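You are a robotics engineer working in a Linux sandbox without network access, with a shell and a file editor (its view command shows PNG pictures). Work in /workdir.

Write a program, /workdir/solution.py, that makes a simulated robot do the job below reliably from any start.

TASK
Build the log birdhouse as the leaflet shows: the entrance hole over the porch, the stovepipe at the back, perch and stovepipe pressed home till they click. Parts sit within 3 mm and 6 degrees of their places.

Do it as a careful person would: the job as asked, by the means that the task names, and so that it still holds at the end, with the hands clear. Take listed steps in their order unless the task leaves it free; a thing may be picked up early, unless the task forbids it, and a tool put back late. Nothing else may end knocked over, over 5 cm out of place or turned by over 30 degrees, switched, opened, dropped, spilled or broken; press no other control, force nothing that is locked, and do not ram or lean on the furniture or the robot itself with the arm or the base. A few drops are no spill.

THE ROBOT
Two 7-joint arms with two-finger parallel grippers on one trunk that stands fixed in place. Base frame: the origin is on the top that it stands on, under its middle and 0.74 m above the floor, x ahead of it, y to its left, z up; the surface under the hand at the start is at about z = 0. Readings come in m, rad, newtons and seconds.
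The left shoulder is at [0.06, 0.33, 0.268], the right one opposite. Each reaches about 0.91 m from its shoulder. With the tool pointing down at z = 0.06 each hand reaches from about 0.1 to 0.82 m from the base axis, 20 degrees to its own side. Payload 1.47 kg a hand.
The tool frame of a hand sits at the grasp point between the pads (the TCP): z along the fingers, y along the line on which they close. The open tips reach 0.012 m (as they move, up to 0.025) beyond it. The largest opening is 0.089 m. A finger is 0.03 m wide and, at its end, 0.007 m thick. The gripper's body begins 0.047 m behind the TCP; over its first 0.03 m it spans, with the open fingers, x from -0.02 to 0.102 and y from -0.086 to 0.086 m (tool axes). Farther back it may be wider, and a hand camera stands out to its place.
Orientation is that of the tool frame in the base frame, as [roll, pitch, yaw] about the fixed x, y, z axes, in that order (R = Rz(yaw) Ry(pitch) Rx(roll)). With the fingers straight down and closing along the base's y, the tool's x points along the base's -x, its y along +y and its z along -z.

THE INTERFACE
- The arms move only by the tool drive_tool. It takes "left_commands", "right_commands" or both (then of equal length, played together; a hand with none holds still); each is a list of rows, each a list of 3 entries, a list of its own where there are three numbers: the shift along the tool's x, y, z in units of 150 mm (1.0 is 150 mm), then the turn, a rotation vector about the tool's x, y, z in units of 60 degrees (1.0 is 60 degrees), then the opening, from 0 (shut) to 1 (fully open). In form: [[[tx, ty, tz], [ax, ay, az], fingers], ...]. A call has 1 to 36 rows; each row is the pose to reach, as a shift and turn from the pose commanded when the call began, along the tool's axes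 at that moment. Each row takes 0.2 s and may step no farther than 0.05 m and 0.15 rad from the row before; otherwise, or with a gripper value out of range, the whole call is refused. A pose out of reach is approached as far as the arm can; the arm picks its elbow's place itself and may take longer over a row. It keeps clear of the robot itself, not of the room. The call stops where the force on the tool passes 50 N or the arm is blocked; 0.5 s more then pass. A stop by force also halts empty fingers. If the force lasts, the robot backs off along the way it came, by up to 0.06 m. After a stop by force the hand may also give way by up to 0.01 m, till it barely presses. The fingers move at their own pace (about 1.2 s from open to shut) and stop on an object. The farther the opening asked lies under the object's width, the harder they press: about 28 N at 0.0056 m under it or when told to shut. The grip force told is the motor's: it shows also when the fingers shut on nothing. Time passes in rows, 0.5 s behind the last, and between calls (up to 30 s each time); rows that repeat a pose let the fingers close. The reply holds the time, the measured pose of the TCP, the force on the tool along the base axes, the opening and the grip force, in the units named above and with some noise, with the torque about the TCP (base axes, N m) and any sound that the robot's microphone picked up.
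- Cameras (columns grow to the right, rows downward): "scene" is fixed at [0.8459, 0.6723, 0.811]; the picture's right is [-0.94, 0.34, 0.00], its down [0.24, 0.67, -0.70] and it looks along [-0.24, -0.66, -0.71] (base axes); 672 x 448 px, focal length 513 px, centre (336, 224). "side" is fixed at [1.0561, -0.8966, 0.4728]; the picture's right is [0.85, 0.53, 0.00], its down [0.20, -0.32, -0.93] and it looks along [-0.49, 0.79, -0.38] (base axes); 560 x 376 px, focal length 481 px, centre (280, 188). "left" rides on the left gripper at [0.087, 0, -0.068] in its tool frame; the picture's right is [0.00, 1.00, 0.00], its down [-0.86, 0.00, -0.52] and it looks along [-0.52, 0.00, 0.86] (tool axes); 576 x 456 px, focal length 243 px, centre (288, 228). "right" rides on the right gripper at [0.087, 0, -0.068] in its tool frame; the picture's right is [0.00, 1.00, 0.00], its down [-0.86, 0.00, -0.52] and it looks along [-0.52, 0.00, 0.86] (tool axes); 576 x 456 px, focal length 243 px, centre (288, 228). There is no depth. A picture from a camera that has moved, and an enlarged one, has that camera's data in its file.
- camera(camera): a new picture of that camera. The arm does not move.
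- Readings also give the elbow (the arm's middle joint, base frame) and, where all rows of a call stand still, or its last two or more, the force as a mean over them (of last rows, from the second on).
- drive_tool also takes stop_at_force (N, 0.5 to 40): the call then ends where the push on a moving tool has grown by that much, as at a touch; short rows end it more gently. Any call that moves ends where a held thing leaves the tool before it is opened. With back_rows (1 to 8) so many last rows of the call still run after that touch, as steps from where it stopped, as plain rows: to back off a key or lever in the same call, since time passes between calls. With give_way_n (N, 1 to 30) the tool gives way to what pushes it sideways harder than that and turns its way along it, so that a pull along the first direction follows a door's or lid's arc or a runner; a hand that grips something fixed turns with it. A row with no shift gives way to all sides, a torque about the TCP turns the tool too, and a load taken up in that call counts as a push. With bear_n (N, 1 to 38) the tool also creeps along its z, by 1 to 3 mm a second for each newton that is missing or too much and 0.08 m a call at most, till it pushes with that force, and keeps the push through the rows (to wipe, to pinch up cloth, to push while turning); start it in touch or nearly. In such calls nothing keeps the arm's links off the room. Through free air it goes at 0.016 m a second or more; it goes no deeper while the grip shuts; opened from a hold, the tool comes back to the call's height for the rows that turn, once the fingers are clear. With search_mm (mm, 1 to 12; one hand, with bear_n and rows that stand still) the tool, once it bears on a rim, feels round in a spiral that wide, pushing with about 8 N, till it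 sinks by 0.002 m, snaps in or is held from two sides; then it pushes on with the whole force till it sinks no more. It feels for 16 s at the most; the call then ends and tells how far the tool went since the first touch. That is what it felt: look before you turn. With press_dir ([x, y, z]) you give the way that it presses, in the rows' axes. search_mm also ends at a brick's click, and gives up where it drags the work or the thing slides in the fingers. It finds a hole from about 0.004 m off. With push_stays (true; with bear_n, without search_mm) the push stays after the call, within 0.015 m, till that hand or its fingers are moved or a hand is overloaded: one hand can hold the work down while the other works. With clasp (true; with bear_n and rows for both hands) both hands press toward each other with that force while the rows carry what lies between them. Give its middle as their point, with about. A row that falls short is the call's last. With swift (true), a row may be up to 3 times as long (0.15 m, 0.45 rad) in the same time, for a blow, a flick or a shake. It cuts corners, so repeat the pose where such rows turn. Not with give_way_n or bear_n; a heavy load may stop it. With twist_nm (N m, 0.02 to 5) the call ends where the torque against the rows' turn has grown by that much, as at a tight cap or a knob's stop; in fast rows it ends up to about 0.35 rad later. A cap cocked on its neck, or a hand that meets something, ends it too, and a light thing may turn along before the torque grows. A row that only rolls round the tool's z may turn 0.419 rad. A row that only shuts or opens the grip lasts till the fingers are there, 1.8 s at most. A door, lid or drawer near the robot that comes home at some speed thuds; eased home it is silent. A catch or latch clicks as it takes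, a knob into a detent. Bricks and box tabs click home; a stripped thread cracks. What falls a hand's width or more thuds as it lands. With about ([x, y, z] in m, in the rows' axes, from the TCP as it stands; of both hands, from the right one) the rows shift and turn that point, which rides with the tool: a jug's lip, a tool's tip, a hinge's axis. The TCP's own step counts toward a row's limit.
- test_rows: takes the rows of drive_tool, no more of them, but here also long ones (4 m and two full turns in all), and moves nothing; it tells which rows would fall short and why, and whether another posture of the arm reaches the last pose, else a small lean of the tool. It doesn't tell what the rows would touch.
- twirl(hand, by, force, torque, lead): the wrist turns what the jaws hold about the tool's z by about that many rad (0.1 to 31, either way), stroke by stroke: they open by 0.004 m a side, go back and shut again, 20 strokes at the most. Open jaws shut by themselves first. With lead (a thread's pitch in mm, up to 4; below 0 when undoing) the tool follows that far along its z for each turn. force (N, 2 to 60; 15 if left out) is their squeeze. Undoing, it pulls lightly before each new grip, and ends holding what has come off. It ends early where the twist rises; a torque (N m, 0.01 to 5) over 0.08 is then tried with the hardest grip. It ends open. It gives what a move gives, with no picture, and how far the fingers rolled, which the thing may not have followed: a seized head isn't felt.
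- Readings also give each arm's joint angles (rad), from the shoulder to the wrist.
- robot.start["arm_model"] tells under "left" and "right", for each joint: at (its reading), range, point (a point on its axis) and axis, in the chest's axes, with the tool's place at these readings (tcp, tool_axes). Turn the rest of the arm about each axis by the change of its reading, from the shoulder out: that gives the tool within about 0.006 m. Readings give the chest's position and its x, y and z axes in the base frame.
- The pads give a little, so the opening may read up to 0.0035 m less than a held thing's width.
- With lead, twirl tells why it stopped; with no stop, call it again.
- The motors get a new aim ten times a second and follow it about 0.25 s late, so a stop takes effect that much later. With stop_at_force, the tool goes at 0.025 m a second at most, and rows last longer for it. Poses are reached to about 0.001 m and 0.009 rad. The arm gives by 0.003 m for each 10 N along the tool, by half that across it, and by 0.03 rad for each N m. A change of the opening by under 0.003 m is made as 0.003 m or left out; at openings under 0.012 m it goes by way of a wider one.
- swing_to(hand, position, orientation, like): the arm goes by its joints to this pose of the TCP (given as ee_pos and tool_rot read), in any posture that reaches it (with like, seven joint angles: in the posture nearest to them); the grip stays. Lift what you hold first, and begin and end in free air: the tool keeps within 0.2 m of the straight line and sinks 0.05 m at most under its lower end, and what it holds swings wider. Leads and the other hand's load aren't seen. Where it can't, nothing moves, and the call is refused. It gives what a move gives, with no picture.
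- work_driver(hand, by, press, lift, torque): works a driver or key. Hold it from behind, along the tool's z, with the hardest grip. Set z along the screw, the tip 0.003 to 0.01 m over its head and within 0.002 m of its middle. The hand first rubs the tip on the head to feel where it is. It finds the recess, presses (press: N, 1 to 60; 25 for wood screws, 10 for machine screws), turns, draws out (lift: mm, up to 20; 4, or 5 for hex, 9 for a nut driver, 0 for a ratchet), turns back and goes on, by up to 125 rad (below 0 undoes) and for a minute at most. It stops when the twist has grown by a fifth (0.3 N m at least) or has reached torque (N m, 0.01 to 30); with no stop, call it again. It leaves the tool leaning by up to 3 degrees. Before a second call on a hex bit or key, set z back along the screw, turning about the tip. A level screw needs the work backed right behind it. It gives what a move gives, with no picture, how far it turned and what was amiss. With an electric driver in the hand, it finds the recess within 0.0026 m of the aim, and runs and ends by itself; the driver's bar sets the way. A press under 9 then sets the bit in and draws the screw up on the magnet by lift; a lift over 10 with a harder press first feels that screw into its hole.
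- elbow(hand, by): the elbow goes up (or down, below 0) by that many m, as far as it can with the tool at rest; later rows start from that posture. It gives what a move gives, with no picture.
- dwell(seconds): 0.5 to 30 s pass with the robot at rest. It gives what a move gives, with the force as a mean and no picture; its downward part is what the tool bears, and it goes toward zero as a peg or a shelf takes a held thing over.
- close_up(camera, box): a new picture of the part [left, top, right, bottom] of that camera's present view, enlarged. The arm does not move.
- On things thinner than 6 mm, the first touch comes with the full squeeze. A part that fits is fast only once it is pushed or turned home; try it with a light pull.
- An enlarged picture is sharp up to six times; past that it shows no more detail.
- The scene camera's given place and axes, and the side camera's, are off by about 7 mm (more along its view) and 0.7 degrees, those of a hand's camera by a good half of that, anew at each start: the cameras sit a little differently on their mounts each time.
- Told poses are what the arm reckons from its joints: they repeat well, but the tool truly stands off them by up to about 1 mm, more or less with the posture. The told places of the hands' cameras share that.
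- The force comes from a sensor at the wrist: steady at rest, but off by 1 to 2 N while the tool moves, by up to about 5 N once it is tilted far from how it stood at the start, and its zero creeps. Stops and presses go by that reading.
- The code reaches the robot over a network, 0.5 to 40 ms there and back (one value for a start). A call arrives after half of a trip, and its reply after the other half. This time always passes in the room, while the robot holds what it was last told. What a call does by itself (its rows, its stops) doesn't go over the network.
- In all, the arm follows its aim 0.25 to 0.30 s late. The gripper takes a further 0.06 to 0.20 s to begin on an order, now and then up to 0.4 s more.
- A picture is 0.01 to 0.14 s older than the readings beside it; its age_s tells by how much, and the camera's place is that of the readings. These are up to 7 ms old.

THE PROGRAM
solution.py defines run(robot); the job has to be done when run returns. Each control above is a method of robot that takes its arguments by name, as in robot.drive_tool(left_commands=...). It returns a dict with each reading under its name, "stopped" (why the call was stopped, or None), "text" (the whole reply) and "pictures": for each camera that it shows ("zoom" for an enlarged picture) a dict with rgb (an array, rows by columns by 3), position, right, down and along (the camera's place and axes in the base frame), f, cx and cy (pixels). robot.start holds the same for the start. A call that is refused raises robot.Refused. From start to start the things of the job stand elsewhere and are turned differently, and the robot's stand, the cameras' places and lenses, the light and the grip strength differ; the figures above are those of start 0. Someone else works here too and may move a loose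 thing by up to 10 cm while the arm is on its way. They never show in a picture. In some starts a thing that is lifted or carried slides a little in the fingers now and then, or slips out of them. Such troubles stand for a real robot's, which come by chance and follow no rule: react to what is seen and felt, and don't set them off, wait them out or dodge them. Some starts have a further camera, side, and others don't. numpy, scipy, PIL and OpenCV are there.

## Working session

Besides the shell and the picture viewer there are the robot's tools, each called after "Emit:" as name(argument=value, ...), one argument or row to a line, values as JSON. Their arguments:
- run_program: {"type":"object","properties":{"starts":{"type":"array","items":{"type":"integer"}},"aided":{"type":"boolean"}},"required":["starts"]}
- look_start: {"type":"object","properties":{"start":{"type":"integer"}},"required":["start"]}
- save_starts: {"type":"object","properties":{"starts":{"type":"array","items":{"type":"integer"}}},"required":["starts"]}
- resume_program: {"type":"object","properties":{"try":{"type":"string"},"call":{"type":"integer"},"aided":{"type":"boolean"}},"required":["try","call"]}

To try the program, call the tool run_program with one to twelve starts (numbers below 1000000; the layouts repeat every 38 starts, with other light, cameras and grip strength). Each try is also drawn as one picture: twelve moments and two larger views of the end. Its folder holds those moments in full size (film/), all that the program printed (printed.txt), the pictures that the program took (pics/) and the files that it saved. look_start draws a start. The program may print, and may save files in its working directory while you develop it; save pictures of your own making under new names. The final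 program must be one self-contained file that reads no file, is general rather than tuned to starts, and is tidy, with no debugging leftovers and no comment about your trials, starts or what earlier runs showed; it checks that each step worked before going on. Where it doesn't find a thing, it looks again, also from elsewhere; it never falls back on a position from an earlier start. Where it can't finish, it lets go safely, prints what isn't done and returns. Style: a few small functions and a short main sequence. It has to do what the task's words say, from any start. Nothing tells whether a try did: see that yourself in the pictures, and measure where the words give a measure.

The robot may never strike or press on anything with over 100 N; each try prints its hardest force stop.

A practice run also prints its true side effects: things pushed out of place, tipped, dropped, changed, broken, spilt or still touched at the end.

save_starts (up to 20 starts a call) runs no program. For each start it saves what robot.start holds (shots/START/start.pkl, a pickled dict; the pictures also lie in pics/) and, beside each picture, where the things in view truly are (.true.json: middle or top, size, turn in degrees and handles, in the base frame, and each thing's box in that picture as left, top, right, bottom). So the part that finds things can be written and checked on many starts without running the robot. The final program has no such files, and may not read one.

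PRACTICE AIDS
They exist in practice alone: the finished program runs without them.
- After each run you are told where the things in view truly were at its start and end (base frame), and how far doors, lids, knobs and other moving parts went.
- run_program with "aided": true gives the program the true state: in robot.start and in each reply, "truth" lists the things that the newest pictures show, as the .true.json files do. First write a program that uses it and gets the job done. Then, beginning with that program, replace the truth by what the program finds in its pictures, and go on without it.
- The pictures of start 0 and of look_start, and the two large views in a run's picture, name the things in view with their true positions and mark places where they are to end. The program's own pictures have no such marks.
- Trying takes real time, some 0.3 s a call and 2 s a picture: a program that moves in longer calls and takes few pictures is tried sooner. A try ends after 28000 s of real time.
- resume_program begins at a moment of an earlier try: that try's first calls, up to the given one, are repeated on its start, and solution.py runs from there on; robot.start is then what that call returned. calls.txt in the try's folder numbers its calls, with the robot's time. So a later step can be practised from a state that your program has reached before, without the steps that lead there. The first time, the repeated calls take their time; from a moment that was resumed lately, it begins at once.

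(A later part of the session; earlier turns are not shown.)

```bash
cd /workdir && cat src/c_arm.py
```

```text
# ---------------------------------------------------------------- the arms

class Arm:
    def __init__(self, robot, name):
        self.robot, self.name, self.side = robot, name, 1 if name == 'left' else -1
        model, chest = robot.start['arm_model'][name], np.multiply(robot.start['chest position'], 1000)
        self.rest, self.axes = np.array(model['at']), np.array(model['axis'])
        self.axes /= norm(self.axes, axis=1)[:, None]
        self.pivots = np.multiply(model['point'], 1000) + chest
        self.rest_tool = frame(np.multiply(model['tcp'], 1000) + chest, np.transpose(model['tool_axes']))
        self.limits = np.transpose(model['range'])
        self.lens, self.offset, self.board_colour = LENS, np.zeros(3), None
        self.leaflet_top = np.array([(140, -275, 262), (140, 275, 262)])
        self.parking = shift(380, self.side * 350, 270) @ turn('z', self.side * 90) @ DOWN
        self.clicked, self.skew = False, np.zeros(3)
        self.read(robot.start)
        self.aim, self.opening = self.tool, self.gap

    def shift_by(self, offset):
        """Corrects where the arm reckons that it is."""
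        self.offset, self.aim, self.tool = self.offset + offset, shift(*offset) @ self.aim, shift(*offset) @ self.tool

    def read(self, reply):
        def reading(key):
            return np.array(reply[f'{self.name}_{key}'])
        rotation = Rotation.from_euler('xyz', reading('tool_rot')).as_matrix()
        self.tool = frame(reading('ee_pos') * 1000 + self.offset + self.skew, rotation)
        self.joints, self.gap, self.force = reading('joint angles'), reading('finger_gap') * 1000, reading('force')
        self.reply, self.clicked = reply, self.clicked or 'snap' in str(reply.get('heard'))

    def chain(self, joints):
        """For rows of joint angles: the tool's pose, and the place and direction of each joint's axis."""
        pose, pivots, axes = np.tile(np.eye(4), (len(joints), 1, 1)), [], []
        for angles, pivot, axis in zip((joints - self.rest).T, self.pivots, self.axes):
            pivots.append(carry(pose, pivot[None])[:, 0])
            axes.append(pose[:, :3, :3] @ axis)
            step = np.tile(np.eye(4), (len(joints), 1, 1))
            step[:, :3, :3] = Rotation.from_rotvec(angles[:, None] * axis).as_matrix()
            step[:, :3, 3] = pivot - step[:, :3, :3] @ pivot
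            pose = pose @ step
        return pose @ self.rest_tool, np.stack(pivots, 1), np.stack(axes, 1)

    def solve(self, poses, joints):
        """Joint angles for the poses, found from these on with the upper arm's roll kept, and whether they serve."""
        for _ in range(14):
            tool, pivots, axes = self.chain(joints)
            error = np.c_[(poses[:, :3, 3] - tool[:, :3, 3]) / 300,
                          Rotation.from_matrix(poses[:, :3, :3] @ tool[:, :3, :3].transpose(0, 2, 1)).as_rotvec()]
            rates = np.concatenate([np.cross(axes, tool[:, None, :3, 3] - pivots) / 300, axes], 2)
            rates[:, 2] = 0
            step = np.linalg.solve(rates @ rates.transpose(0, 2, 1) + 0.002 * np.eye(7), rates @ error[..., None])
            joints = joints + step[..., 0].clip(-0.5, 0.5)
        return joints, norm(error, axis=1) < 0.01

    def postures(self, poses):
        """Elbow-up joint angles for each pose, and how strained they are (infinitely, where it is out of reach).

        To the arm's own side, the upper arm rolls so that the shoulder's housing stays turned away from the leaflet.
        """
        wrist = carry(poses, np.array([[0, 0, -247]]))[:, 0] - self.pivots[1]
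        inward = -self.side * np.arctan2(wrist[:, 1], wrist[:, 0])
        joints = np.tile([0, 0.2, 0, 1.7, 0, 1.25, 0], (len(poses), 1))
        joints[:, 2] = np.clip(inward - 0.5, -0.9, 0)
        joints[:, 0] = inward - joints[:, 2]
        left_over = poses[:, :3, :3].transpose(0, 2, 1) @ self.chain(joints)[0][:, :3, :3]
        joints[:, 6] = -np.arctan2(left_over[:, 1, 0] - left_over[:, 0, 1], left_over[:, 0, 0] + left_over[:, 1, 1])
        joints[:, 6] *= np.sign(self.axes[6] @ self.rest_tool[:3, 2])
        joints, fine = self.solve(poses, joints)
        joints[:, 6] = (joints[:, 6] + np.pi) % (2 * np.pi) - np.pi
        _, pivots, axes = self.chain(joints)
        room, height = self.room(axes), pivots[:, 4, 2]
        fine &= ((joints > self.limits[0] + 0.15) & (joints < self.limits[1] - 0.15)).all(1) & (room > 0.97)
        fine &= (joints[:, 3] > 0.55) & (joints[:, 5] > 0.3) & (np.abs(joints[:, 4]) < 2.2)
        fine &= (self.side * poses[:, 1, 3] > -170) & (height > 150)
        strain = (ramp(joints[:, 1], 0.7, 1.2) + 2 * ramp(joints[:, 3], 0.9, 0.55) + ramp(joints[:, 5], 0.7, 0.3)
                  + 0.1 * np.abs(joints[:, 6]) + ramp(height, 200, 150)
                  + np.interp(room, (0.97, 1.05, 1.12, 1.3), (16, 7, 1, 0)))
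        return joints, np.where(fine, strain, np.inf)

    def room(self, axes):
        """How far the leaflet's top edge is from the upper arm, in units of the arm's own half thickness."""
        edge = np.linspace(*self.leaflet_top, 40) - self.pivots[1]
        upward = axes[:, 2] * np.sign(axes[:, 2, 2:])
        beside, along, below = (axis @ edge.T for axis in (axes[:, 1], upward, np.cross(axes[:, 1], upward)))
        return np.cbrt(np.abs(beside / np.interp(along, (100, 230), (135, 60))) ** 3
                       + (np.hypot(below, along.clip(None, 0)) / 68) ** 3).min(1)

    def drive(self, poses, opening=None, **options):
        """Plays the poses as rows. Returns whether the robot stopped before their end."""
        self.opening = self.opening if opening is None else opening
        fingers = float(np.clip((self.opening - 0.5) / 88.5, 0, 1))
        for first in range(0, len(poses), 20):
            steps = [untwist(inv(self.aim) @ pose) for pose in poses[first:first + 20]]
            rows = [[(step[:3] / 150).tolist(), (step[3:] / 60).tolist(), fingers] for step in steps]
            self.read(self.robot.drive_tool(**{self.name + '_commands': rows}, **options))
            self.aim = poses[first:first + 20][-1]
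            if self.reply['stopped'] or 'out of reach' in self.reply['text']:
                self.aim = self.tool
                return True
        return False

    def rows(self, start, goal, step=45):
        """Poses on the straight line to the goal."""
        six = untwist(inv(start) @ goal)
        count = int(max(norm(six[:3]) / step, norm(six[3:]) / 7.5)) + 1
        return [start @ twist(six * k / count) for k in range(1, count + 1)]

    def move(self, poses, opening=None, rest=0):
        """Goes through free air, then rests for some rows."""
        if self.drive(poses + poses[-1:] * rest, opening):
            raise Trouble(f'the {self.name} arm was stopped ({self.reply["stopped"] or "out of reach"})')

    def slide(self, goal, opening=None, rest=0):
        self.move(self.rows(self.aim, goal), opening, rest)

    def feel(self, goal, force=5, step=15):
        """Goes toward the goal till it touches something. Returns how far short of the goal that was."""
        stopped = self.drive(self.rows(self.aim, goal, step), stop_at_force=force)
        if 'left the tool' in str(self.reply['stopped']):
            raise Trouble('the part slipped out of the fingers')
        return stopped * norm(goal[:3, 3] - self.tool[:3, 3])

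    def press(self, force):
        """Bears down on what the hand touches, giving way sideways so that the push stays straight."""
        self.bear([self.aim] * 5, force, give_way_n=1)

    def jiggle(self, radius):
        """Bears down lightly while circling."""
        circle = [shift(radius * np.cos(angle), radius * np.sin(angle)) @ self.aim for angle in CIRCLE[::4]]
        self.bear(circle + [self.aim] * 2, 5 + self.force[2].clip(-3, 3))

    def bear(self, poses, force, **options):
        self.drive(poses, bear_n=force, press_dir=(-self.aim[2, :3]).tolist(), **options)
        self.aim = self.tool

    def grip(self, opening):
        self.drive([self.aim], opening)

    def route(self, goal, points, skyline, stride):
        """Poses by which to swing to the goal, lifted so that the points clear the skyline, and their joint angles."""
        end = self.postures(goal[None])[0][0]
        fewest = int(max(norm(goal[:2, 3] - self.aim[:2, 3]) / 330, np.abs(end - self.joints)[:6].max() / 1.5)) + 1
        joints = np.linspace(self.joints, end, 16 * fewest + 1)
        poses, steps = self.chain(joints)[0], np.arange(len(joints))
        poses[0], poses[-1] = self.aim, goal
        swept, stops = carry(poses, points), poses[::stride]
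        lack = (skyline[cells_of(swept)] - swept[..., 2]).max(1)
        needed = np.interp(steps, steps[::stride], stops[:, 2, 3]) + lack
        stops[:, 2, 3] = np.maximum(stops[:, 2, 3], maximum_filter1d(needed, 2 * stride + 1)[::stride])
        joints, reached = self.solve(stops, joints[::stride])
        return (stops, joints) if reached[1:].all() and (joints[:, 3] > 0.5).all() else None

    def swing(self, goal, like):
        """Goes to the goal by the joints, into a posture like the given one. Returns whether there was a way."""
        try:
            self.read(self.robot.swing_to(hand=self.name, like=like.tolist(),
                                          position=((goal[:3, 3] - self.offset - self.skew) / 1000).tolist(),
                                          orientation=Rotation.from_matrix(goal[:3, :3]).as_euler('xyz').tolist()))
        except self.robot.Refused:
            return False
        self.aim = self.tool if self.reply['stopped'] else goal
        if self.reply['stopped']:
            raise Trouble(f'the {self.name} arm was stopped ({self.reply["stopped"]})')
        return True

    def cross(self, goal, points, skyline):
        """Swings over the skyline to the goal or to right above it, in shorter swings where long ones won't do."""
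        for stride in (16, 8, 4, 2):
            route = self.route(goal, points, skyline, stride)
            if route:
                stops, joints = route
                if stops[0, 2, 3] > self.aim[2, 3] + 1:
                    self.slide(stops[0])
                if all(self.swing(stop, like) for stop, like in zip(stops[1:], joints[1:])):
                    return
        raise Trouble(f'the {self.name} arm cannot reach that far')

    def picture(self):
        view = View(self.robot.camera(camera=self.name)['pictures'][self.name], self)
        self.skew = self.skew + view.tool[:3, 3] - self.tool[:3, 3]
        self.aim = self.tool = view.tool
        return view

    def close_up(self, view, points):
        """An enlarged picture of the part of the view that holds the points."""
        places = view.project(points)
        half = view.size * np.clip(((np.ptp(places, axis=0) + 30) / view.size).max(), 0.25, 1) / 2
        middle = np.clip((places.min(0) + places.max(0)) / 2, half, view.size - half)
        corners = np.r_[middle - half, middle + half].astype(int).tolist()
        return View(self.robot.close_up(camera=self.name, box=corners)['pictures']['zoom'], self)


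def viewpoint(target, distance, azimuth, elevation):
    """The tool's pose that puts its camera at this distance and bearing from the target."""
    sight = turn('y', -22) @ shift(z=-distance)
    return shift(*target) @ turn('z', azimuth) @ turn('y', 90 - elevation) @ DOWN @ turn('y', 22) @ sight @ turn('y', 22) @ shift(*-LENS[:3, 3])
```

```bash
cd /workdir && cat src/a_geom.py src/d_plan.py
```

```text
"""Builds the log birdhouse with two arms, guided by the cameras on their hands.

Lengths are in mm and angles in degrees (joint angles in rad); poses are 4 x 4 matrices.
"""
import functools
import itertools
from collections import Counter

import cv2
import numpy as np
from numpy.linalg import inv, norm
from scipy.ndimage import maximum_filter1d
from scipy.spatial import ConvexHull
from scipy.spatial.transform import Rotation


class Trouble(Exception):
    """A step did not go as it should have."""


# ---------------------------------------------------------------- poses

def frame(position=(0, 0, 0), rotation=np.eye(3)):
    pose = np.eye(4)
    pose[:3, :3], pose[:3, 3] = rotation, position
    return pose


def shift(x=0, y=0, z=0):
    return frame((x, y, z))


def twist(six):
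    """The pose made of three shifts and a rotation vector."""
    return frame(six[:3], Rotation.from_rotvec(six[3:], degrees=True).as_matrix())


def untwist(pose):
    return np.r_[pose[:3, 3], Rotation.from_matrix(pose[:3, :3]).as_rotvec(degrees=True)]


def turn(axis, angle):
    return twist(np.eye(6)[3 + 'xyz'.index(axis)] * angle)


def carry(pose, points):
    """The points in the outer frame; the pose may be a stack of poses."""
    return points @ np.swapaxes(pose[..., :3, :3], -1, -2) + pose[..., None, :3, 3]


def apart(first, second):
    """Distance and angle between two poses."""
    step = untwist(inv(first) @ second)
    return norm(step[:3]), norm(step[3:])


def ramp(value, low, high):
    return np.clip((value - low) / (high - low), 0, 1)


DOWN = turn('x', 180)


# ---------------------------------------------------------------- shapes
# A shape is a list of convex solids, each given by its corners and its colour.

CIRCLE = np.linspace(0, 2 * np.pi, 36, endpoint=False)


def lathe(*profile):
    """A solid round the x axis, from pairs of x and radius."""
    return np.array([(x, r * np.cos(a), r * np.sin(a)) for x, r in profile for a in CIRCLE])


def post(x, y, *profile):
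    """A solid round an upright axis, from pairs of z and radius."""
    return lathe(*profile)[:, [1, 2, 0]] + (x, y, 0)


def box(xs, ys, zs):
    return np.array(list(itertools.product(xs, ys, zs)), float)


def bar(xs, section):
    """A solid along x, from the y and z of its section's corners."""
    return np.array([(x, y, z) for x in xs for y, z in section], float)


def billet(xs, low, high):
    """A length of round log, sawn flat at two heights."""
    z = np.clip(11 * np.sin(CIRCLE), low, high)
    return bar(xs, np.c_[np.sign(np.cos(CIRCLE)) * np.sqrt(121 - z * z), z])


def notched(colour, low, mouths):
    floor = max(low, -5.25)
    return ([(billet((-70, 70), floor, 5.25), colour)]
            + [(billet(xs, low, 10.5), colour) for xs in ((-70, -59.7), (-36.3, 36.3), (59.7, 70))]
            + [(post(x, 0, (z, 3.7)), 'hole') for x in (-PIN, PIN) for z in mouths])


def fingertip(gap):
    """How far the fingertips reach beyond the TCP."""
    return np.sqrt(55 ** 2 - (gap / 2 - 9) ** 2) - 30.1


def pads(gap):
    tip = fingertip(gap)
    arc = [(11 + 4 * np.sin(a), tip - 4 + 4 * np.cos(a)) for a in CIRCLE[:10:3]] + [(15, tip - 39)]
    return [(np.array([(s * x, side * y, z) for x, z in arc for s in (-1, 1) for y in (gap / 2, gap / 2 + 6.5)]),
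             'black') for side in (-1, 1)]


def hand(gap):
    tip, y = fingertip(gap), gap / 2
    knuckle = (52 + 0.41 * gap, -36 - 0.35 * gap)
    finger = [bar((-11, 11), [(y + 2, tip - 10), (y + 13, tip - 10), (y + 32, tip - 58), (y + 2, tip - 58)]),
              bar((-15, 15), [(y + 1, tip - 39), (y + 17, tip - 39), (27, -60), (12, -60)]),
              bar((-8, 8), [(y + 20, tip - 50), knuckle, (50, -85), (y + 20, -60)])]
    body = [np.r_[box((-20, 28), (-50, 50), [-47]), box((-38, 38), (-48, 48), [-150])],
            box((-45, 45), (-45, 45), (-290, -150)), box((-57, -30), (-20, 20), (-122, -84)),
            np.r_[box((76, 106), (-12, 12), (-96, -64)), box([38], (-6, 6), (-126, -112))]]
    return pads(gap) + [(solid, 'black') for solid in finger + [f * (1, -1, 1) for f in finger] + body]


PIN, PORCH, PEG, RIDGE = 48, 100, -55, 89
BACK = 40
SHAPES = {
    'base': [(post(PORCH, 0, (0, 4.1)), 'hole')]
            + [(post(x, y, (0, 2.7), (78, 2.7), (81, 1.8)), 'bark') for x in (-PIN, PIN) for y in (-PIN, PIN)],
    'leaflet': [(bar((0, -1.5), [(-210, 0), (210, 0), (-210, 297), (210, 297)]) @ turn('y', 28)[:3, :3], 'paper')],
    'sill': notched('pale', 0, (5.25, -0.01)),
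    'log': notched('bark', -10.5, (5.25,)),
    'gable': [(billet((-70, 70), -10.5, 9.8), 'bark'),
              (bar((-4.9, 4.9), [(-70, 9.8), (-70, 10.9), (0, 68.7), (70, 10.9), (70, 9.8)])[:, [1, 0, 2]], 'plank')],
    'roof': [(bar((-78, 78), [(s * 83.2, 3.4), (s * 79.8, -0.7), (0, 69.6), (0, 76.5)]), 'green') for s in (-1, 1)]
            + [(bar((-81.8, 81.8), [(s * y, z) for s in (-1, 1) for y, z in ((8, 68.5), (8, 86), (5, RIDGE))]), 'bark'),
               (post(PEG, 0, (RIDGE, 3.2), (RIDGE + 8, 2.6)), 'peg')],
    'perch': [(lathe((-9.7, 3), (-7.3, 4), (0, 4)), 'bark'), (lathe((0, 7.9), (6, 7.1)), 'bark'),
              (lathe((0, 7.1), (62, 7.1)), 'bark'), (lathe((61.5, 7.5), (65, 11), (69.3, 11), (70.8, 8.7)), 'bark')],
    'stovepipe': [(lathe((0, 8), (9, 8)), 'steel'), (lathe((9, 7.5), (27.6, 7.5)), 'steel'),
                  (lathe((27.6, 11.6), (28.7, 11.6), (36.2, 0.4)), 'steel')],
}
JIG = [(box((-105, 247), (-450, 450), [-11]), 'board'), (box((-83, 133), (-88, 88), [0]), 'board'),
       (post(170.5, 189, (0, 11)), 'board')]
# How a part lies that has fallen over, reckoned from how it stands.
OVERTURNED = {'sill': shift(z=10.5) @ turn('x', 180), 'gable': shift(z=0.2) @ turn('x', 95)}


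def skin(solids, spacing):
    """Points spread over the surfaces of convex solids."""
    points = []
    for corners in solids:
        for a, b, c in corners[ConvexHull(corners).simplices]:
            a, b, c = min((a, b, c), (b, c, a), (c, a, b), key=lambda ends: norm(ends[1] - ends[2]))
            u, v = np.meshgrid(*(np.linspace(0, 1, int(norm(side) / spacing) + 2) for side in (b - a, c - b)))
            points.append(a + u.reshape(-1, 1) * (b - a + v.reshape(-1, 1) * (c - b)))
    points = np.concatenate(points)
    return points[np.unique(np.rint(points / (0.8 * spacing)), axis=0, return_index=True)[1]].astype(np.float32)


@functools.cache
def part_skin(kind, spacing):
    return skin([corners for corners, colour in SHAPES[kind] if colour != 'hole'], spacing)


@functools.cache
def hand_skin(shut, opening):
    """The room that a hand needs to open and to draw back."""
    swept = [np.r_[a, b, b - (0, 0, BACK)] for (a, _), (b, _) in zip(hand(shut), hand(opening))]
    tips = [np.r_[a, b] for (a, _), (b, _) in zip(pads(shut), pads(opening))]
    return np.concatenate(tips + [skin(swept[:4] + swept[5:6], 4), skin(swept[4:5] + swept[6:], 9)]).astype(np.float32)


class Part:
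    def __init__(self, kind, pose):
        self.kind, self.pose, self.shape = kind, pose, SHAPES[kind]
        self.placed = False

    @property
    def overturned(self):
        return self.kind in OVERTURNED and self.pose[2, 2] < 0.5


# ---------------------------------------------------------------- planning grasps

CORNER, CELLS = np.array([60, -760]), (860, 1520)


def heights(solids):
    """A map, in cells of 1 mm, of how high sets of points reach."""
    grid = np.zeros(CELLS, np.float32)
    for points in solids:
        np.maximum.at(grid, cells_of(points), points[:, 2].astype(np.float32))
    return grid


def cells_of(points):
    return tuple(np.clip(points[..., k] - (CORNER[k] - 0.5), 0, CELLS[k] - 1).astype(np.int32) for k in (0, 1))


def widen(grid, radius):
    return cv2.dilate(grid, cv2.getStructuringElement(cv2.MORPH_ELLIPSE * (radius < 10), (2 * radius + 1,) * 2))


def relief(parts):
    return heights(carry(part.pose, part_skin(part.kind, 1.5)) for part in parts)


def ground(base):
    grid = np.zeros(CELLS, np.float32)
    for corners in (carry(base.pose, corners) for corners, _ in JIG):
        rim = cv2.convexHull(np.rint(corners[:, :2] - CORNER)[:, ::-1].astype(np.int32))
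        cv2.fillConvexPoly(grid, rim, corners[:, 2].mean())
    return grid


class Clutter:
    """What stands in a hand's way, and the poses of the tool in which a move has failed."""

    def __init__(self, floor, parts, failed):
        things, self.failed = relief(parts), failed
        self.margins = [(widen(np.maximum(floor + over, things + beside * (things > 0)), beside), cost)
                        for beside, over, cost in ((1, 0.3, np.inf), (3, 0.3, 2), (6, 1.8, 0.6))]

    def cost(self, arm, tools, width, opening):
        """How awkward each of these poses is for the arm and its hand."""
        cost = arm.postures(tools)[1] if len(tools) else np.zeros(0)
        reached = np.isfinite(cost)
        points = carry(tools[reached].astype(np.float32), hand_skin(width, opening))
        cells = cells_of(points)
        for grid, penalty in self.margins:
            cost[reached] += np.where((grid[cells] > points[..., 2]).any(1), penalty, 0)
        for pose in self.failed:
            cost += 3 * ((norm(tools[:, :3, 3] - pose[:3, 3], axis=1) < 15) & (tools[:, :3, 2] @ pose[:3, 2] > 0.99))
        free = np.isfinite(cost)
        if free.any():
            drawn_back = np.r_[shift(z=110) @ tools[free], tools[free] @ shift(z=-BACK)]
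            cost[free] += 0.2 * arm.postures(drawn_back)[1].reshape(2, -1).sum(0)
        return cost


@functools.cache
def hand_planes(gap):
    return [np.float32(ConvexHull(corners).equations - (0, 0, 0, 4 * (k > 7)))
            for k, (corners, _) in enumerate(hand(gap))]


def within_hand(points, gap, margin=0):
    """Whether any of these points, in the tool's frame, lies within the margin of a hand."""
    return any(((planes[:, :3] @ points.T + planes[:, 3:]).max(0) < margin).any() for planes in hand_planes(gap))


class Grip:
    """A way to hold a part across this width. Its axes have x along the line gripped and z toward the hand.

    The choices are the places along that line, the fingers' reaches below it, the hand's pitches along it and
    its leans across it, each with the best first. The pads have to touch the part over the shortest length.
    """

    def __init__(self, kind, width, axes, choices, shortest=5):
        self.kind, self.width, self.axes, self.choices, self.shortest = kind, width, axes, choices, shortest

    def length(self, grasp):
        """The length over which the pads would touch the part; below zero if they can't."""
        tip = fingertip(self.width)
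        points = carry(inv(grasp).astype(np.float32), part_skin(self.kind, 1 if self.kind == 'stovepipe' else 2.5))
        points = points[points[:, 2] < tip + 0.5]
        if within_hand(points, self.width + 2):
            return -1
        between = points[(np.abs(points[:, 0]) < 15) & (points[:, 2] > tip - 39)]
        touching = [between[side * between[:, 1] > self.width / 2 - 0.8, 0] for side in (-1, 1)]
        return min(np.ptp(line) if len(line) else -1 for line in touching)

    def grasps(self):
        """The costs of the tool's poses in the part's frame that hold it, and these poses, cheapest first."""
        (places, reaches, pitches, _), found = self.choices, []
        for place, reach, pitch, lean, flip in itertools.product(*self.choices, (0, 180)):
            grasp = (self.axes @ shift(place) @ turn('x', lean) @ shift(z=4 - reach) @ turn('y', pitch)
                     @ shift(-11 * np.sign(pitch)) @ turn('z', flip) @ DOWN @ shift(z=4 - fingertip(self.width)))
            length = self.length(grasp)
            cost = (abs(place - places[0]) / 25 + abs(pitch - pitches[0]) / 25 + 0.5 * reaches.index(reach)
                    + abs(lean) / (1.5 if self.kind == 'sill' else 12) + 3 * ramp(length, 16, 5)
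                    + 1.5 * (self.kind == 'stovepipe' and flip > 0))
            if length >= self.shortest:
                found.append((cost, grasp))
        found.sort(key=lambda choice: choice[0])
        return np.array([cost for cost, _ in found]), np.array([grasp for _, grasp in found])


def both(*sizes):
    return (0,) + tuple(size * sign for size in sizes for sign in (1, -1))


ACROSS = turn('z', 90)
SLANTS = (45, 35, 55, 25, 0, 15, -15, -30)
GRIPS = [
    Grip('log', 22, shift(), (both(10, 20, 32, 55), (8, 5.5, 3), both(15, 30), both(8, 15, 21))),
    Grip('sill', 22, shift(), (both(10, 20, 35, 55), (-0.7, -2), both(12, 25, 40), both(5, 10))),
    Grip('sill', 22, DOWN, (both(20, 35)[::-1], (6, 4), both(20, 40), both(5))),
    Grip('gable', 10, shift(z=48), (both(12, 25, 35), (12, 4, 22), both(15, 30, 45), both())),
    Grip('gable', 79.2, shift(z=29.1) @ turn('x', -90), (both(), (3, 1.5), both(15, 30), both()), 0),
    Grip('roof', 16, shift(z=80), (both(15, 30), (5,), both(15, 30), both())),
    Grip('perch', 14, shift(), ((30, 38, 22, 46, 14, 54, 6), (6.5, 4), SLANTS, both(10))),
    Grip('perch', 80.5, shift(30.55) @ ACROSS, (both(6), (5, 3), both(20), both()), 0),
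    Grip('stovepipe', 16, shift(), ((9, 12, 6, 15, 3, 0, -4, -8), (7, 4.5), SLANTS, both(10))),
    Grip('stovepipe', 36.2, shift(18.1) @ ACROSS, (both(6), (5, 3), both(20), both()), 0),
]


def roll(pose):
    return (np.degrees(np.arctan2(pose[2, 1], pose[2, 2])) + 90) % 180 - 90


def unrolled(pose):
    return pose @ turn('x', -np.degrees(np.arctan2(pose[2, 1], pose[2, 2])))


class Move:
    """Which arm takes a part with which grip, grasp and opening, and to which pose.

    A move that puts the part in has its seat; one that passes it on has the other hand's move to follow.
    """

    def __init__(self, cost, arm, part, grip, grasp, opening, goal=None):
        self.cost, self.arm, self.part, self.grip, self.grasp = cost, arm, part, grip, grasp
        self.opening, self.origin, self.goal, self.seat, self.sequel = opening, part.pose, goal, None, None


def pickups(arm, part, clutter, batch=60):
    """Batches of the grasps that are free where the part lies: least own cost, costs, grip, grasps and opening."""
    upright = turn('x', -roll(part.pose) * (part.kind == 'log'))
    for grip in GRIPS:
        if grip.kind == part.kind and (part.pose @ upright @ grip.axes)[2, 2] > 0.5:
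            costs, choices = grip.grasps
            for first, play in itertools.product(range(0, len(costs), batch), (10, 5)):
                own, some = costs[first:first + batch], upright @ choices[first:first + batch]
                cost = own + (play < 10) + clutter.cost(arm, part.pose @ some, grip.width, grip.width + play)
                free = np.isfinite(cost)
                yield own[0], cost[free], grip, some[free], grip.width + play


def can_grip(arms, part, clutter):
    return any(len(batch[1]) for arm in arms for batch in pickups(arm, part, clutter))


def cheapest(arms, part, goals, clutter, limit=30):
    """The best way, if any, to bring the part to one of the goals, which come as pairs of cost and pose."""
    best, poses = None, np.array([pose for _, pose in goals])
    for arm in arms:
        for least, costs, grip, some, opening in pickups(arm, part, clutter):
            if least + 1 > limit:
                break
            some, costs = some[costs < limit], costs[costs < limit]
            there = clutter.cost(arm, (poses[None] @ some[:, None]).reshape(-1, 4, 4), grip.width, grip.width + 6)
            total = there.reshape(len(some), len(goals)) + costs[:, None] + [cost for cost, _ in goals]
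            if total.size and total.min() < limit:
                which, goal = np.unravel_index(total.argmin(), total.shape)
                limit, best = total.min(), Move(total.min(), arm, part, grip, some[which], opening, poses[goal])
    return best


def clash(first, second):
    """Whether two hands that hold the same part would come too near each other."""
    return any(within_hand(carry(inv(one.grasp) @ other.grasp, hand_skin(other.grip.width, other.opening)), gap, 6)
               for one, other in ((first, second), (second, first)) for gap in (one.grip.width, one.opening))


def meet(giving, taking, clutter):
    """Completes a move that passes a part on with the handiest pose in which the two hands face each other."""
    across = giving.grasp[:3, 2] - taking.grasp[:3, 2]
    pose = frame(rotation=Rotation.align_vectors([(0, taking.arm.side, 0)], [across])[0].as_matrix())
    poses = np.array([shift(630, 0, 220) @ turn('z', yaw) @ turn('y', spin) @ pose
                      for yaw in both(25) for spin in range(0, 360, 20)])
    costs = sum(move.cost + clutter.cost(move.arm, poses @ move.grasp, move.grip.width, move.opening)
                for move in (giving, taking))
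    move = Move(costs.min(), giving.arm, giving.part, giving.grip, giving.grasp, giving.opening, poses[costs.argmin()])
    move.sequel = taking
    return move


def turn_over(arms, part, clutter):
    """A move, if any, that passes an overturned part to the other hand, which takes it the usual way."""
    usual, moves = next(grip for grip in GRIPS if grip.kind == part.kind), []
    for giver, taker in (arms, arms[::-1]):
        givings = [Move(cost, giver, part, grip, grasp, opening) for _, costs, grip, some, opening
                   in pickups(giver, part, clutter) for cost, grasp in zip(costs, some)]
        takings = [Move(cost, taker, part, usual, grasp @ shift(z=3), usual.width + 14)
                   for cost, grasp in zip(*usual.grasps)]
        for giving in sorted(givings, key=lambda move: move.cost)[:8]:
            fitting = (taking for taking in takings if not clash(giving, taking))
            moves += [meet(giving, taking, clutter) for taking in itertools.islice(fitting, 8)]
    return min((move for move in moves if move.cost < 30), key=lambda move: move.cost, default=None)


def seats(kind, pose):
    """The poses in which a hand may leave a part that belongs at this one, with their costs."""
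    if kind in PLUGS:
        ways = [pose @ turn('x', angle) for angle in range(0, 360, 20)]
    else:
        ways = [pose] if kind == 'roof' else [pose, pose @ turn('z', 180)]
    return [(cost, shift(z=drop) @ way) for way in ways for cost, drop in ((0, 0), (2, 4))]


PLUGS = ('perch', 'stovepipe')
UPRIGHT = turn('y', -90)
COURSES = 0.5 + 10.9 * np.arange(8)
STEPS = ([('perch', shift(PORCH) @ UPRIGHT), ('sill', shift(y=PIN)), ('sill', shift(y=-PIN))]
         + [('log', shift(side, 0, COURSES[course]) @ ACROSS if course % 2 else shift(0, side, COURSES[course]))
            for course in range(1, 7) for side in (PIN, -PIN)]
         + [('entrance gable', shift(PIN, 0, COURSES[7]) @ ACROSS), ('plain gable', shift(-PIN, 0, COURSES[7]) @ ACROSS),
            ('roof', shift(z=COURSES[7])), ('stovepipe', shift(PEG, 0, RIDGE) @ UPRIGHT)])
```

```bash
cd /workdir && cat src/e_bench.py
```

```text
# ---------------------------------------------------------------- the workbench

KIT = ['roof', 'gable', 'gable'] + ['log'] * 12 + ['sill', 'sill', 'perch', 'stovepipe']
LOOKOUTS = [(440, 400), (640, 400), (640, 190), (440, 190), (440, -190), (640, -190), (640, -400), (440, -400)]
# The height of each part's origin over what it lies on, and its pitch there.
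LYING = {'roof': (0.7, 0), 'gable': (10.8, 0), 'log': (10.8, 0), 'sill': (0, 0), 'perch': (7.9, -2.7),
         'stovepipe': (8.05, -7.4)}


class Bench:
    """What the robot knows of the table, and its ways of moving and looking there."""

    def __init__(self, robot):
        self.arms, self.refusal = [Arm(robot, name) for name in ('left', 'right')], robot.Refused
        self.base, self.fixed, self.parts, self.lost, self.failed = None, [], [], [], []
        self.floor, self.working, self.handling = np.zeros(CELLS, np.float32), None, None

    def others(self, part=None):
        return self.fixed + [other for other in self.parts if other is not part]

    def loose(self):
        return [part for part in self.parts if not part.placed]

    def clutter(self, *leaving):
        return Clutter(self.floor, [part for part in self.others() if part not in leaving], self.failed)

    def bed(self, kind):
        """The part from which this kind's seat is reckoned."""
        return next(part for part in self.parts if part.kind == 'roof') if kind == 'stovepipe' else self.base

    def missing(self):
        return list((Counter(KIT) - Counter(part.kind for part in self.parts)).elements())

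    def lose(self, part):
        part.placed = False
        self.parts.remove(part)
        self.lost.append(part.pose[:2, 3])

    # Moving.

    def skyline(self, load):
        """The height to keep over. It allows for loose parts that have been shifted, and for any not yet found."""
        standing = widen(np.maximum(self.floor, relief(self.others(load))), 28)
        loose = widen(relief([part for part in self.loose() if part is not load]), 110)
        return np.maximum(np.maximum(standing, loose), 110 if self.missing() else 32) + 10

    def travel(self, arm, goal, move=None, opening=None):
        """Takes the hand, and the part that it moves, over everything to the goal or to right above it."""
        if self.working not in (None, arm):
            self.park()
        self.working, points = arm, hand_skin(10, 88 if arm.gap > 40 else 40)
        if move:
            points = np.r_[points, carry(inv(move.grasp), part_skin(move.part.kind, 5))]
        arm.cross(goal, points, self.skyline(move and move.part))
        arm.move([arm.aim], opening, rest=1)

    def park(self):
        if self.working:
            self.travel(self.working, self.working.parking)
        self.working = None

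    # Looking.

    def look(self, target, distance, bearings, elevation=68, arms=None):
        """A picture of the target from the handiest of these bearings; None if the hands can get to none."""
        poses = np.array([viewpoint(target, distance, bearing, elevation) for bearing in bearings])
        choices = []
        for arm in arms or self.arms:
            joints, strain = arm.postures(poses)
            effort = strain + 0.2 * np.abs(joints - arm.joints).max(1) + (arm is not self.working) / 2
            choices += [(cost - arm.side * target[1] / 150, arm, pose) for cost, pose in zip(effort, poses) if cost < 6]
        if not choices:
            return None
        _, arm, pose = min(choices, key=lambda choice: choice[0])
        self.travel(arm, pose)
        return arm.picture()

    def scan(self, targets, bearing):
        views = [self.look((x, y, 0), 310, [np.sign(y) * bearing], 85)
                 or self.look((x, y, 0), 310, range(0, 360, 45), 75) for x, y in targets]
        return [view for view in views if view]

    def find_missing(self, views=()):
        """Looks where parts were last seen, then over the whole table from several sides, till all are found."""
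        rounds = [([(x + k, y) for x, y in self.lost for k in (-50, 50)], 90)] + [(LOOKOUTS, b) for b in (-90, 0, 150)]
        views, self.lost = list(views), []
        for targets, bearing in rounds:
            views += self.scan(targets, bearing)
            self.doubt(views)
            for kinds in views and (('roof', 'gable', 'log'), ('sill', 'perch', 'stovepipe')):
                found = search([kind for kind in self.missing() if kind in kinds], views, self.others())
                self.parts += found
                for part in found:
                    self.refine(part, best_views(views, part.pose[:3, 3]))
            if not self.missing():
                break
        self.lost = []

    def doubt(self, views):
        """Gives up as lost the loose parts that are plainly not where they were."""
        for view in views:
            view.cover(self.others())
        for part in self.loose():
            near = [view for view in best_views(views, part.pose[:3, 3], 3)
                    if view.camera[2, 3] > 0.7 * norm(view.camera[:3, 3] - part.pose[:3, 3])]
            if near and len(marks(part.shape, part.pose, near)) >= 40:
                pose = align(part.shape, part.pose, near, np.multiply(SPREAD[part.kind], 0.25))
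                if support(part.shape, pose, near) < 0.4:
                    self.lose(part)

    def lying(self, part, x, y, yaw):
        """The pose in which the part would lie flat at this place."""
        height, pitch = LYING[part.kind]
        return shift(x, y, self.floor[cells_of(np.array([x, y]))] + height) @ turn('z', yaw) @ turn('y', pitch)

    def refine(self, part, views):
        """Measures a loose part afresh, as lying flat if the views allow that. Returns whether it is there."""
        for view in views:
            view.cover(self.others(part))
        shape, rolls = part.shape, part.kind == 'log'
        free = align(shape, part.pose, views, np.multiply(SPREAD[part.kind], 0.3), (10, 6, 4, 3, 2))
        flat = self.lying(part, *free[:2, 3], np.degrees(np.arctan2(free[1, 0], free[0, 0])))
        lies = [align(shape, flat, views, (3, 3, 0.3, 0.1, 0.1, 3))]
        lies += [align(shape, flat @ turn('x', angle), views, (3, 3, 0.3, 8, 0.1, 3))
                 for angle in (roll(free), 30, 60, 90, -60, -30) if rolls]
        lies += [align(shape, flat @ over, views, (3, 3, 0.3, 0.1, 0.1, 3), axes=inv(over))
                 for kind, over in OVERTURNED.items() if kind == part.kind]
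        scores = [evidence(shape, pose, views) for pose in lies]
        scores[:2] = [score + share * (30 + abs(score)) for score, share in zip(scores, (0.15, 0.08))]
        flat = lies[np.argmax(scores)]
        even = np.ptp(self.floor[cells_of(carry(flat, part_skin(part.kind, 9) * (1, 0.1 if rolls else 1, 1)))]) < 1
        part.pose = max((support(shape, flat, views) + (0.25 if even else 0.03), 1, flat),
                        (support(shape, free, views), 0, free))[2]
        if rolls:
            part.pose = unrolled(part.pose) @ turn('x', roll(part.pose))
        return support(shape, part.pose, views) > 0.5

    def side_views(self, part):
        """Slanting pictures of both faces of a gable or of the roof."""
        yaw = np.degrees(np.arctan2(part.pose[1, 0], part.pose[0, 0]))
        views = [self.look(part.pose[:3, 3] + (0, 0, 50), 230, [yaw + side + k for k in (0, 20, -20)], 52)
                 for side in (90, -90)]
        views = [view for view in views if view]
        if not (views and self.refine(part, views)):
            self.lose(part)
            raise Trouble(f'the {part.kind} is not where it was')
        return views


def entrance(gable, views):
    """How much the gable's face changes along its grain where the entrance hole would be, in all of the views."""
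    changes = []
    for view in views:
        side = np.sign(carry(inv(gable.pose), view.camera[None, :3, 3])[0, 1])
        face = carry(gable.pose, level(np.linspace(-18, 18, 9), np.arange(18, 42), 4.9 * side)[..., [0, 2, 1]])
        if view.shows(face, 0).mean() > 0.9:
            changes.append(norm(np.diff(np.log(pixels(view.rgb, view.project(face)) + 20), 2, axis=0), axis=2).mean())
    return min(changes, default=0.18)


def find_base(bench):
    """The base's pose, roughly."""
    for y, bearing in ((0, 90), (0, -90), (80, 0), (-80, 180)):
        view = bench.look((490, y, 40), 240, [bearing], 72, bench.arms[:1])
        if view:
            view.arm.board_colour = board_colour([view])
            for base in search(['base'], [view], [], ((380, 580), (-160, 160))):
                if support(base.shape, base.pose, [view]) > 0.75:
                    return base.pose
    raise Trouble('the base was not found')


def calibrate(bench, arm, base):
    """Finds how the hand's camera sits from pictures of the base's pins. Returns the base's pose and the pictures."""
    shape, views, zooms = SHAPES['base'], [], []
    for bearing in (90, 0, -90, 180):
        view = bench.look(carry(base, np.array([[20, 0, 35]]))[0], 215, [arm.side * bearing], arms=[arm])
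        if view:
            views.append(view)
            zooms.append(arm.close_up(view, carry(base, box((-55, 108), (-55, 55), (0, 85)))))

    def scene(values):
        return [(view, view.tool @ LENS @ twist(values[:6]), shape, base @ twist(values[6:])) for view in zooms]

    base = align(shape, base, views, SPREAD['base'], (10, 8, 6))
    values = settle(scene, (4, 4, 5, 0.6, 0.6, 0.6, 5, 5, 0.1, 0.1, 0.1, 2), (24, 16, 10, 6, 4, 3, 2, 2))
    arm.lens, base = LENS @ twist(values[:6]), base @ twist(values[6:])
    if len(zooms) < 3 or support(shape, base, zooms) < 0.6:
        raise Trouble(f'the {arm.name} camera could not be calibrated')
    return base, views


def get_to_know(bench):
    """Finds the base, calibrates both cameras on it, and finds the leaflet and the parts."""
    for arm in bench.arms[::-1]:
        bench.working = arm
        bench.park()
    base, views = find_base(bench), []
    for arm, lookouts in zip(bench.arms, (LOOKOUTS[3::-1], LOOKOUTS[4:])):
        base, own = calibrate(bench, arm, base)
        bench.base = bench.base or Part('base', base)
        arm.shift_by(bench.base.pose[:3, 3] - base[:3, 3])
        own += bench.scan(lookouts, 90)
        arm.board_colour = board_colour(own)
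        views += own
    for view in views:
        view.cover([])
    leaflet = Part('leaflet', fit('leaflet', spots('leaflet', views, ((220, 380), (-150, 150)))[0][1], views))
    bench.floor, bench.fixed = ground(bench.base), [bench.base, leaflet]
    for arm in bench.arms:
        arm.leaflet_top = carry(leaflet.pose, leaflet.shape[0][0][2:4])
    bench.find_missing(views)
```

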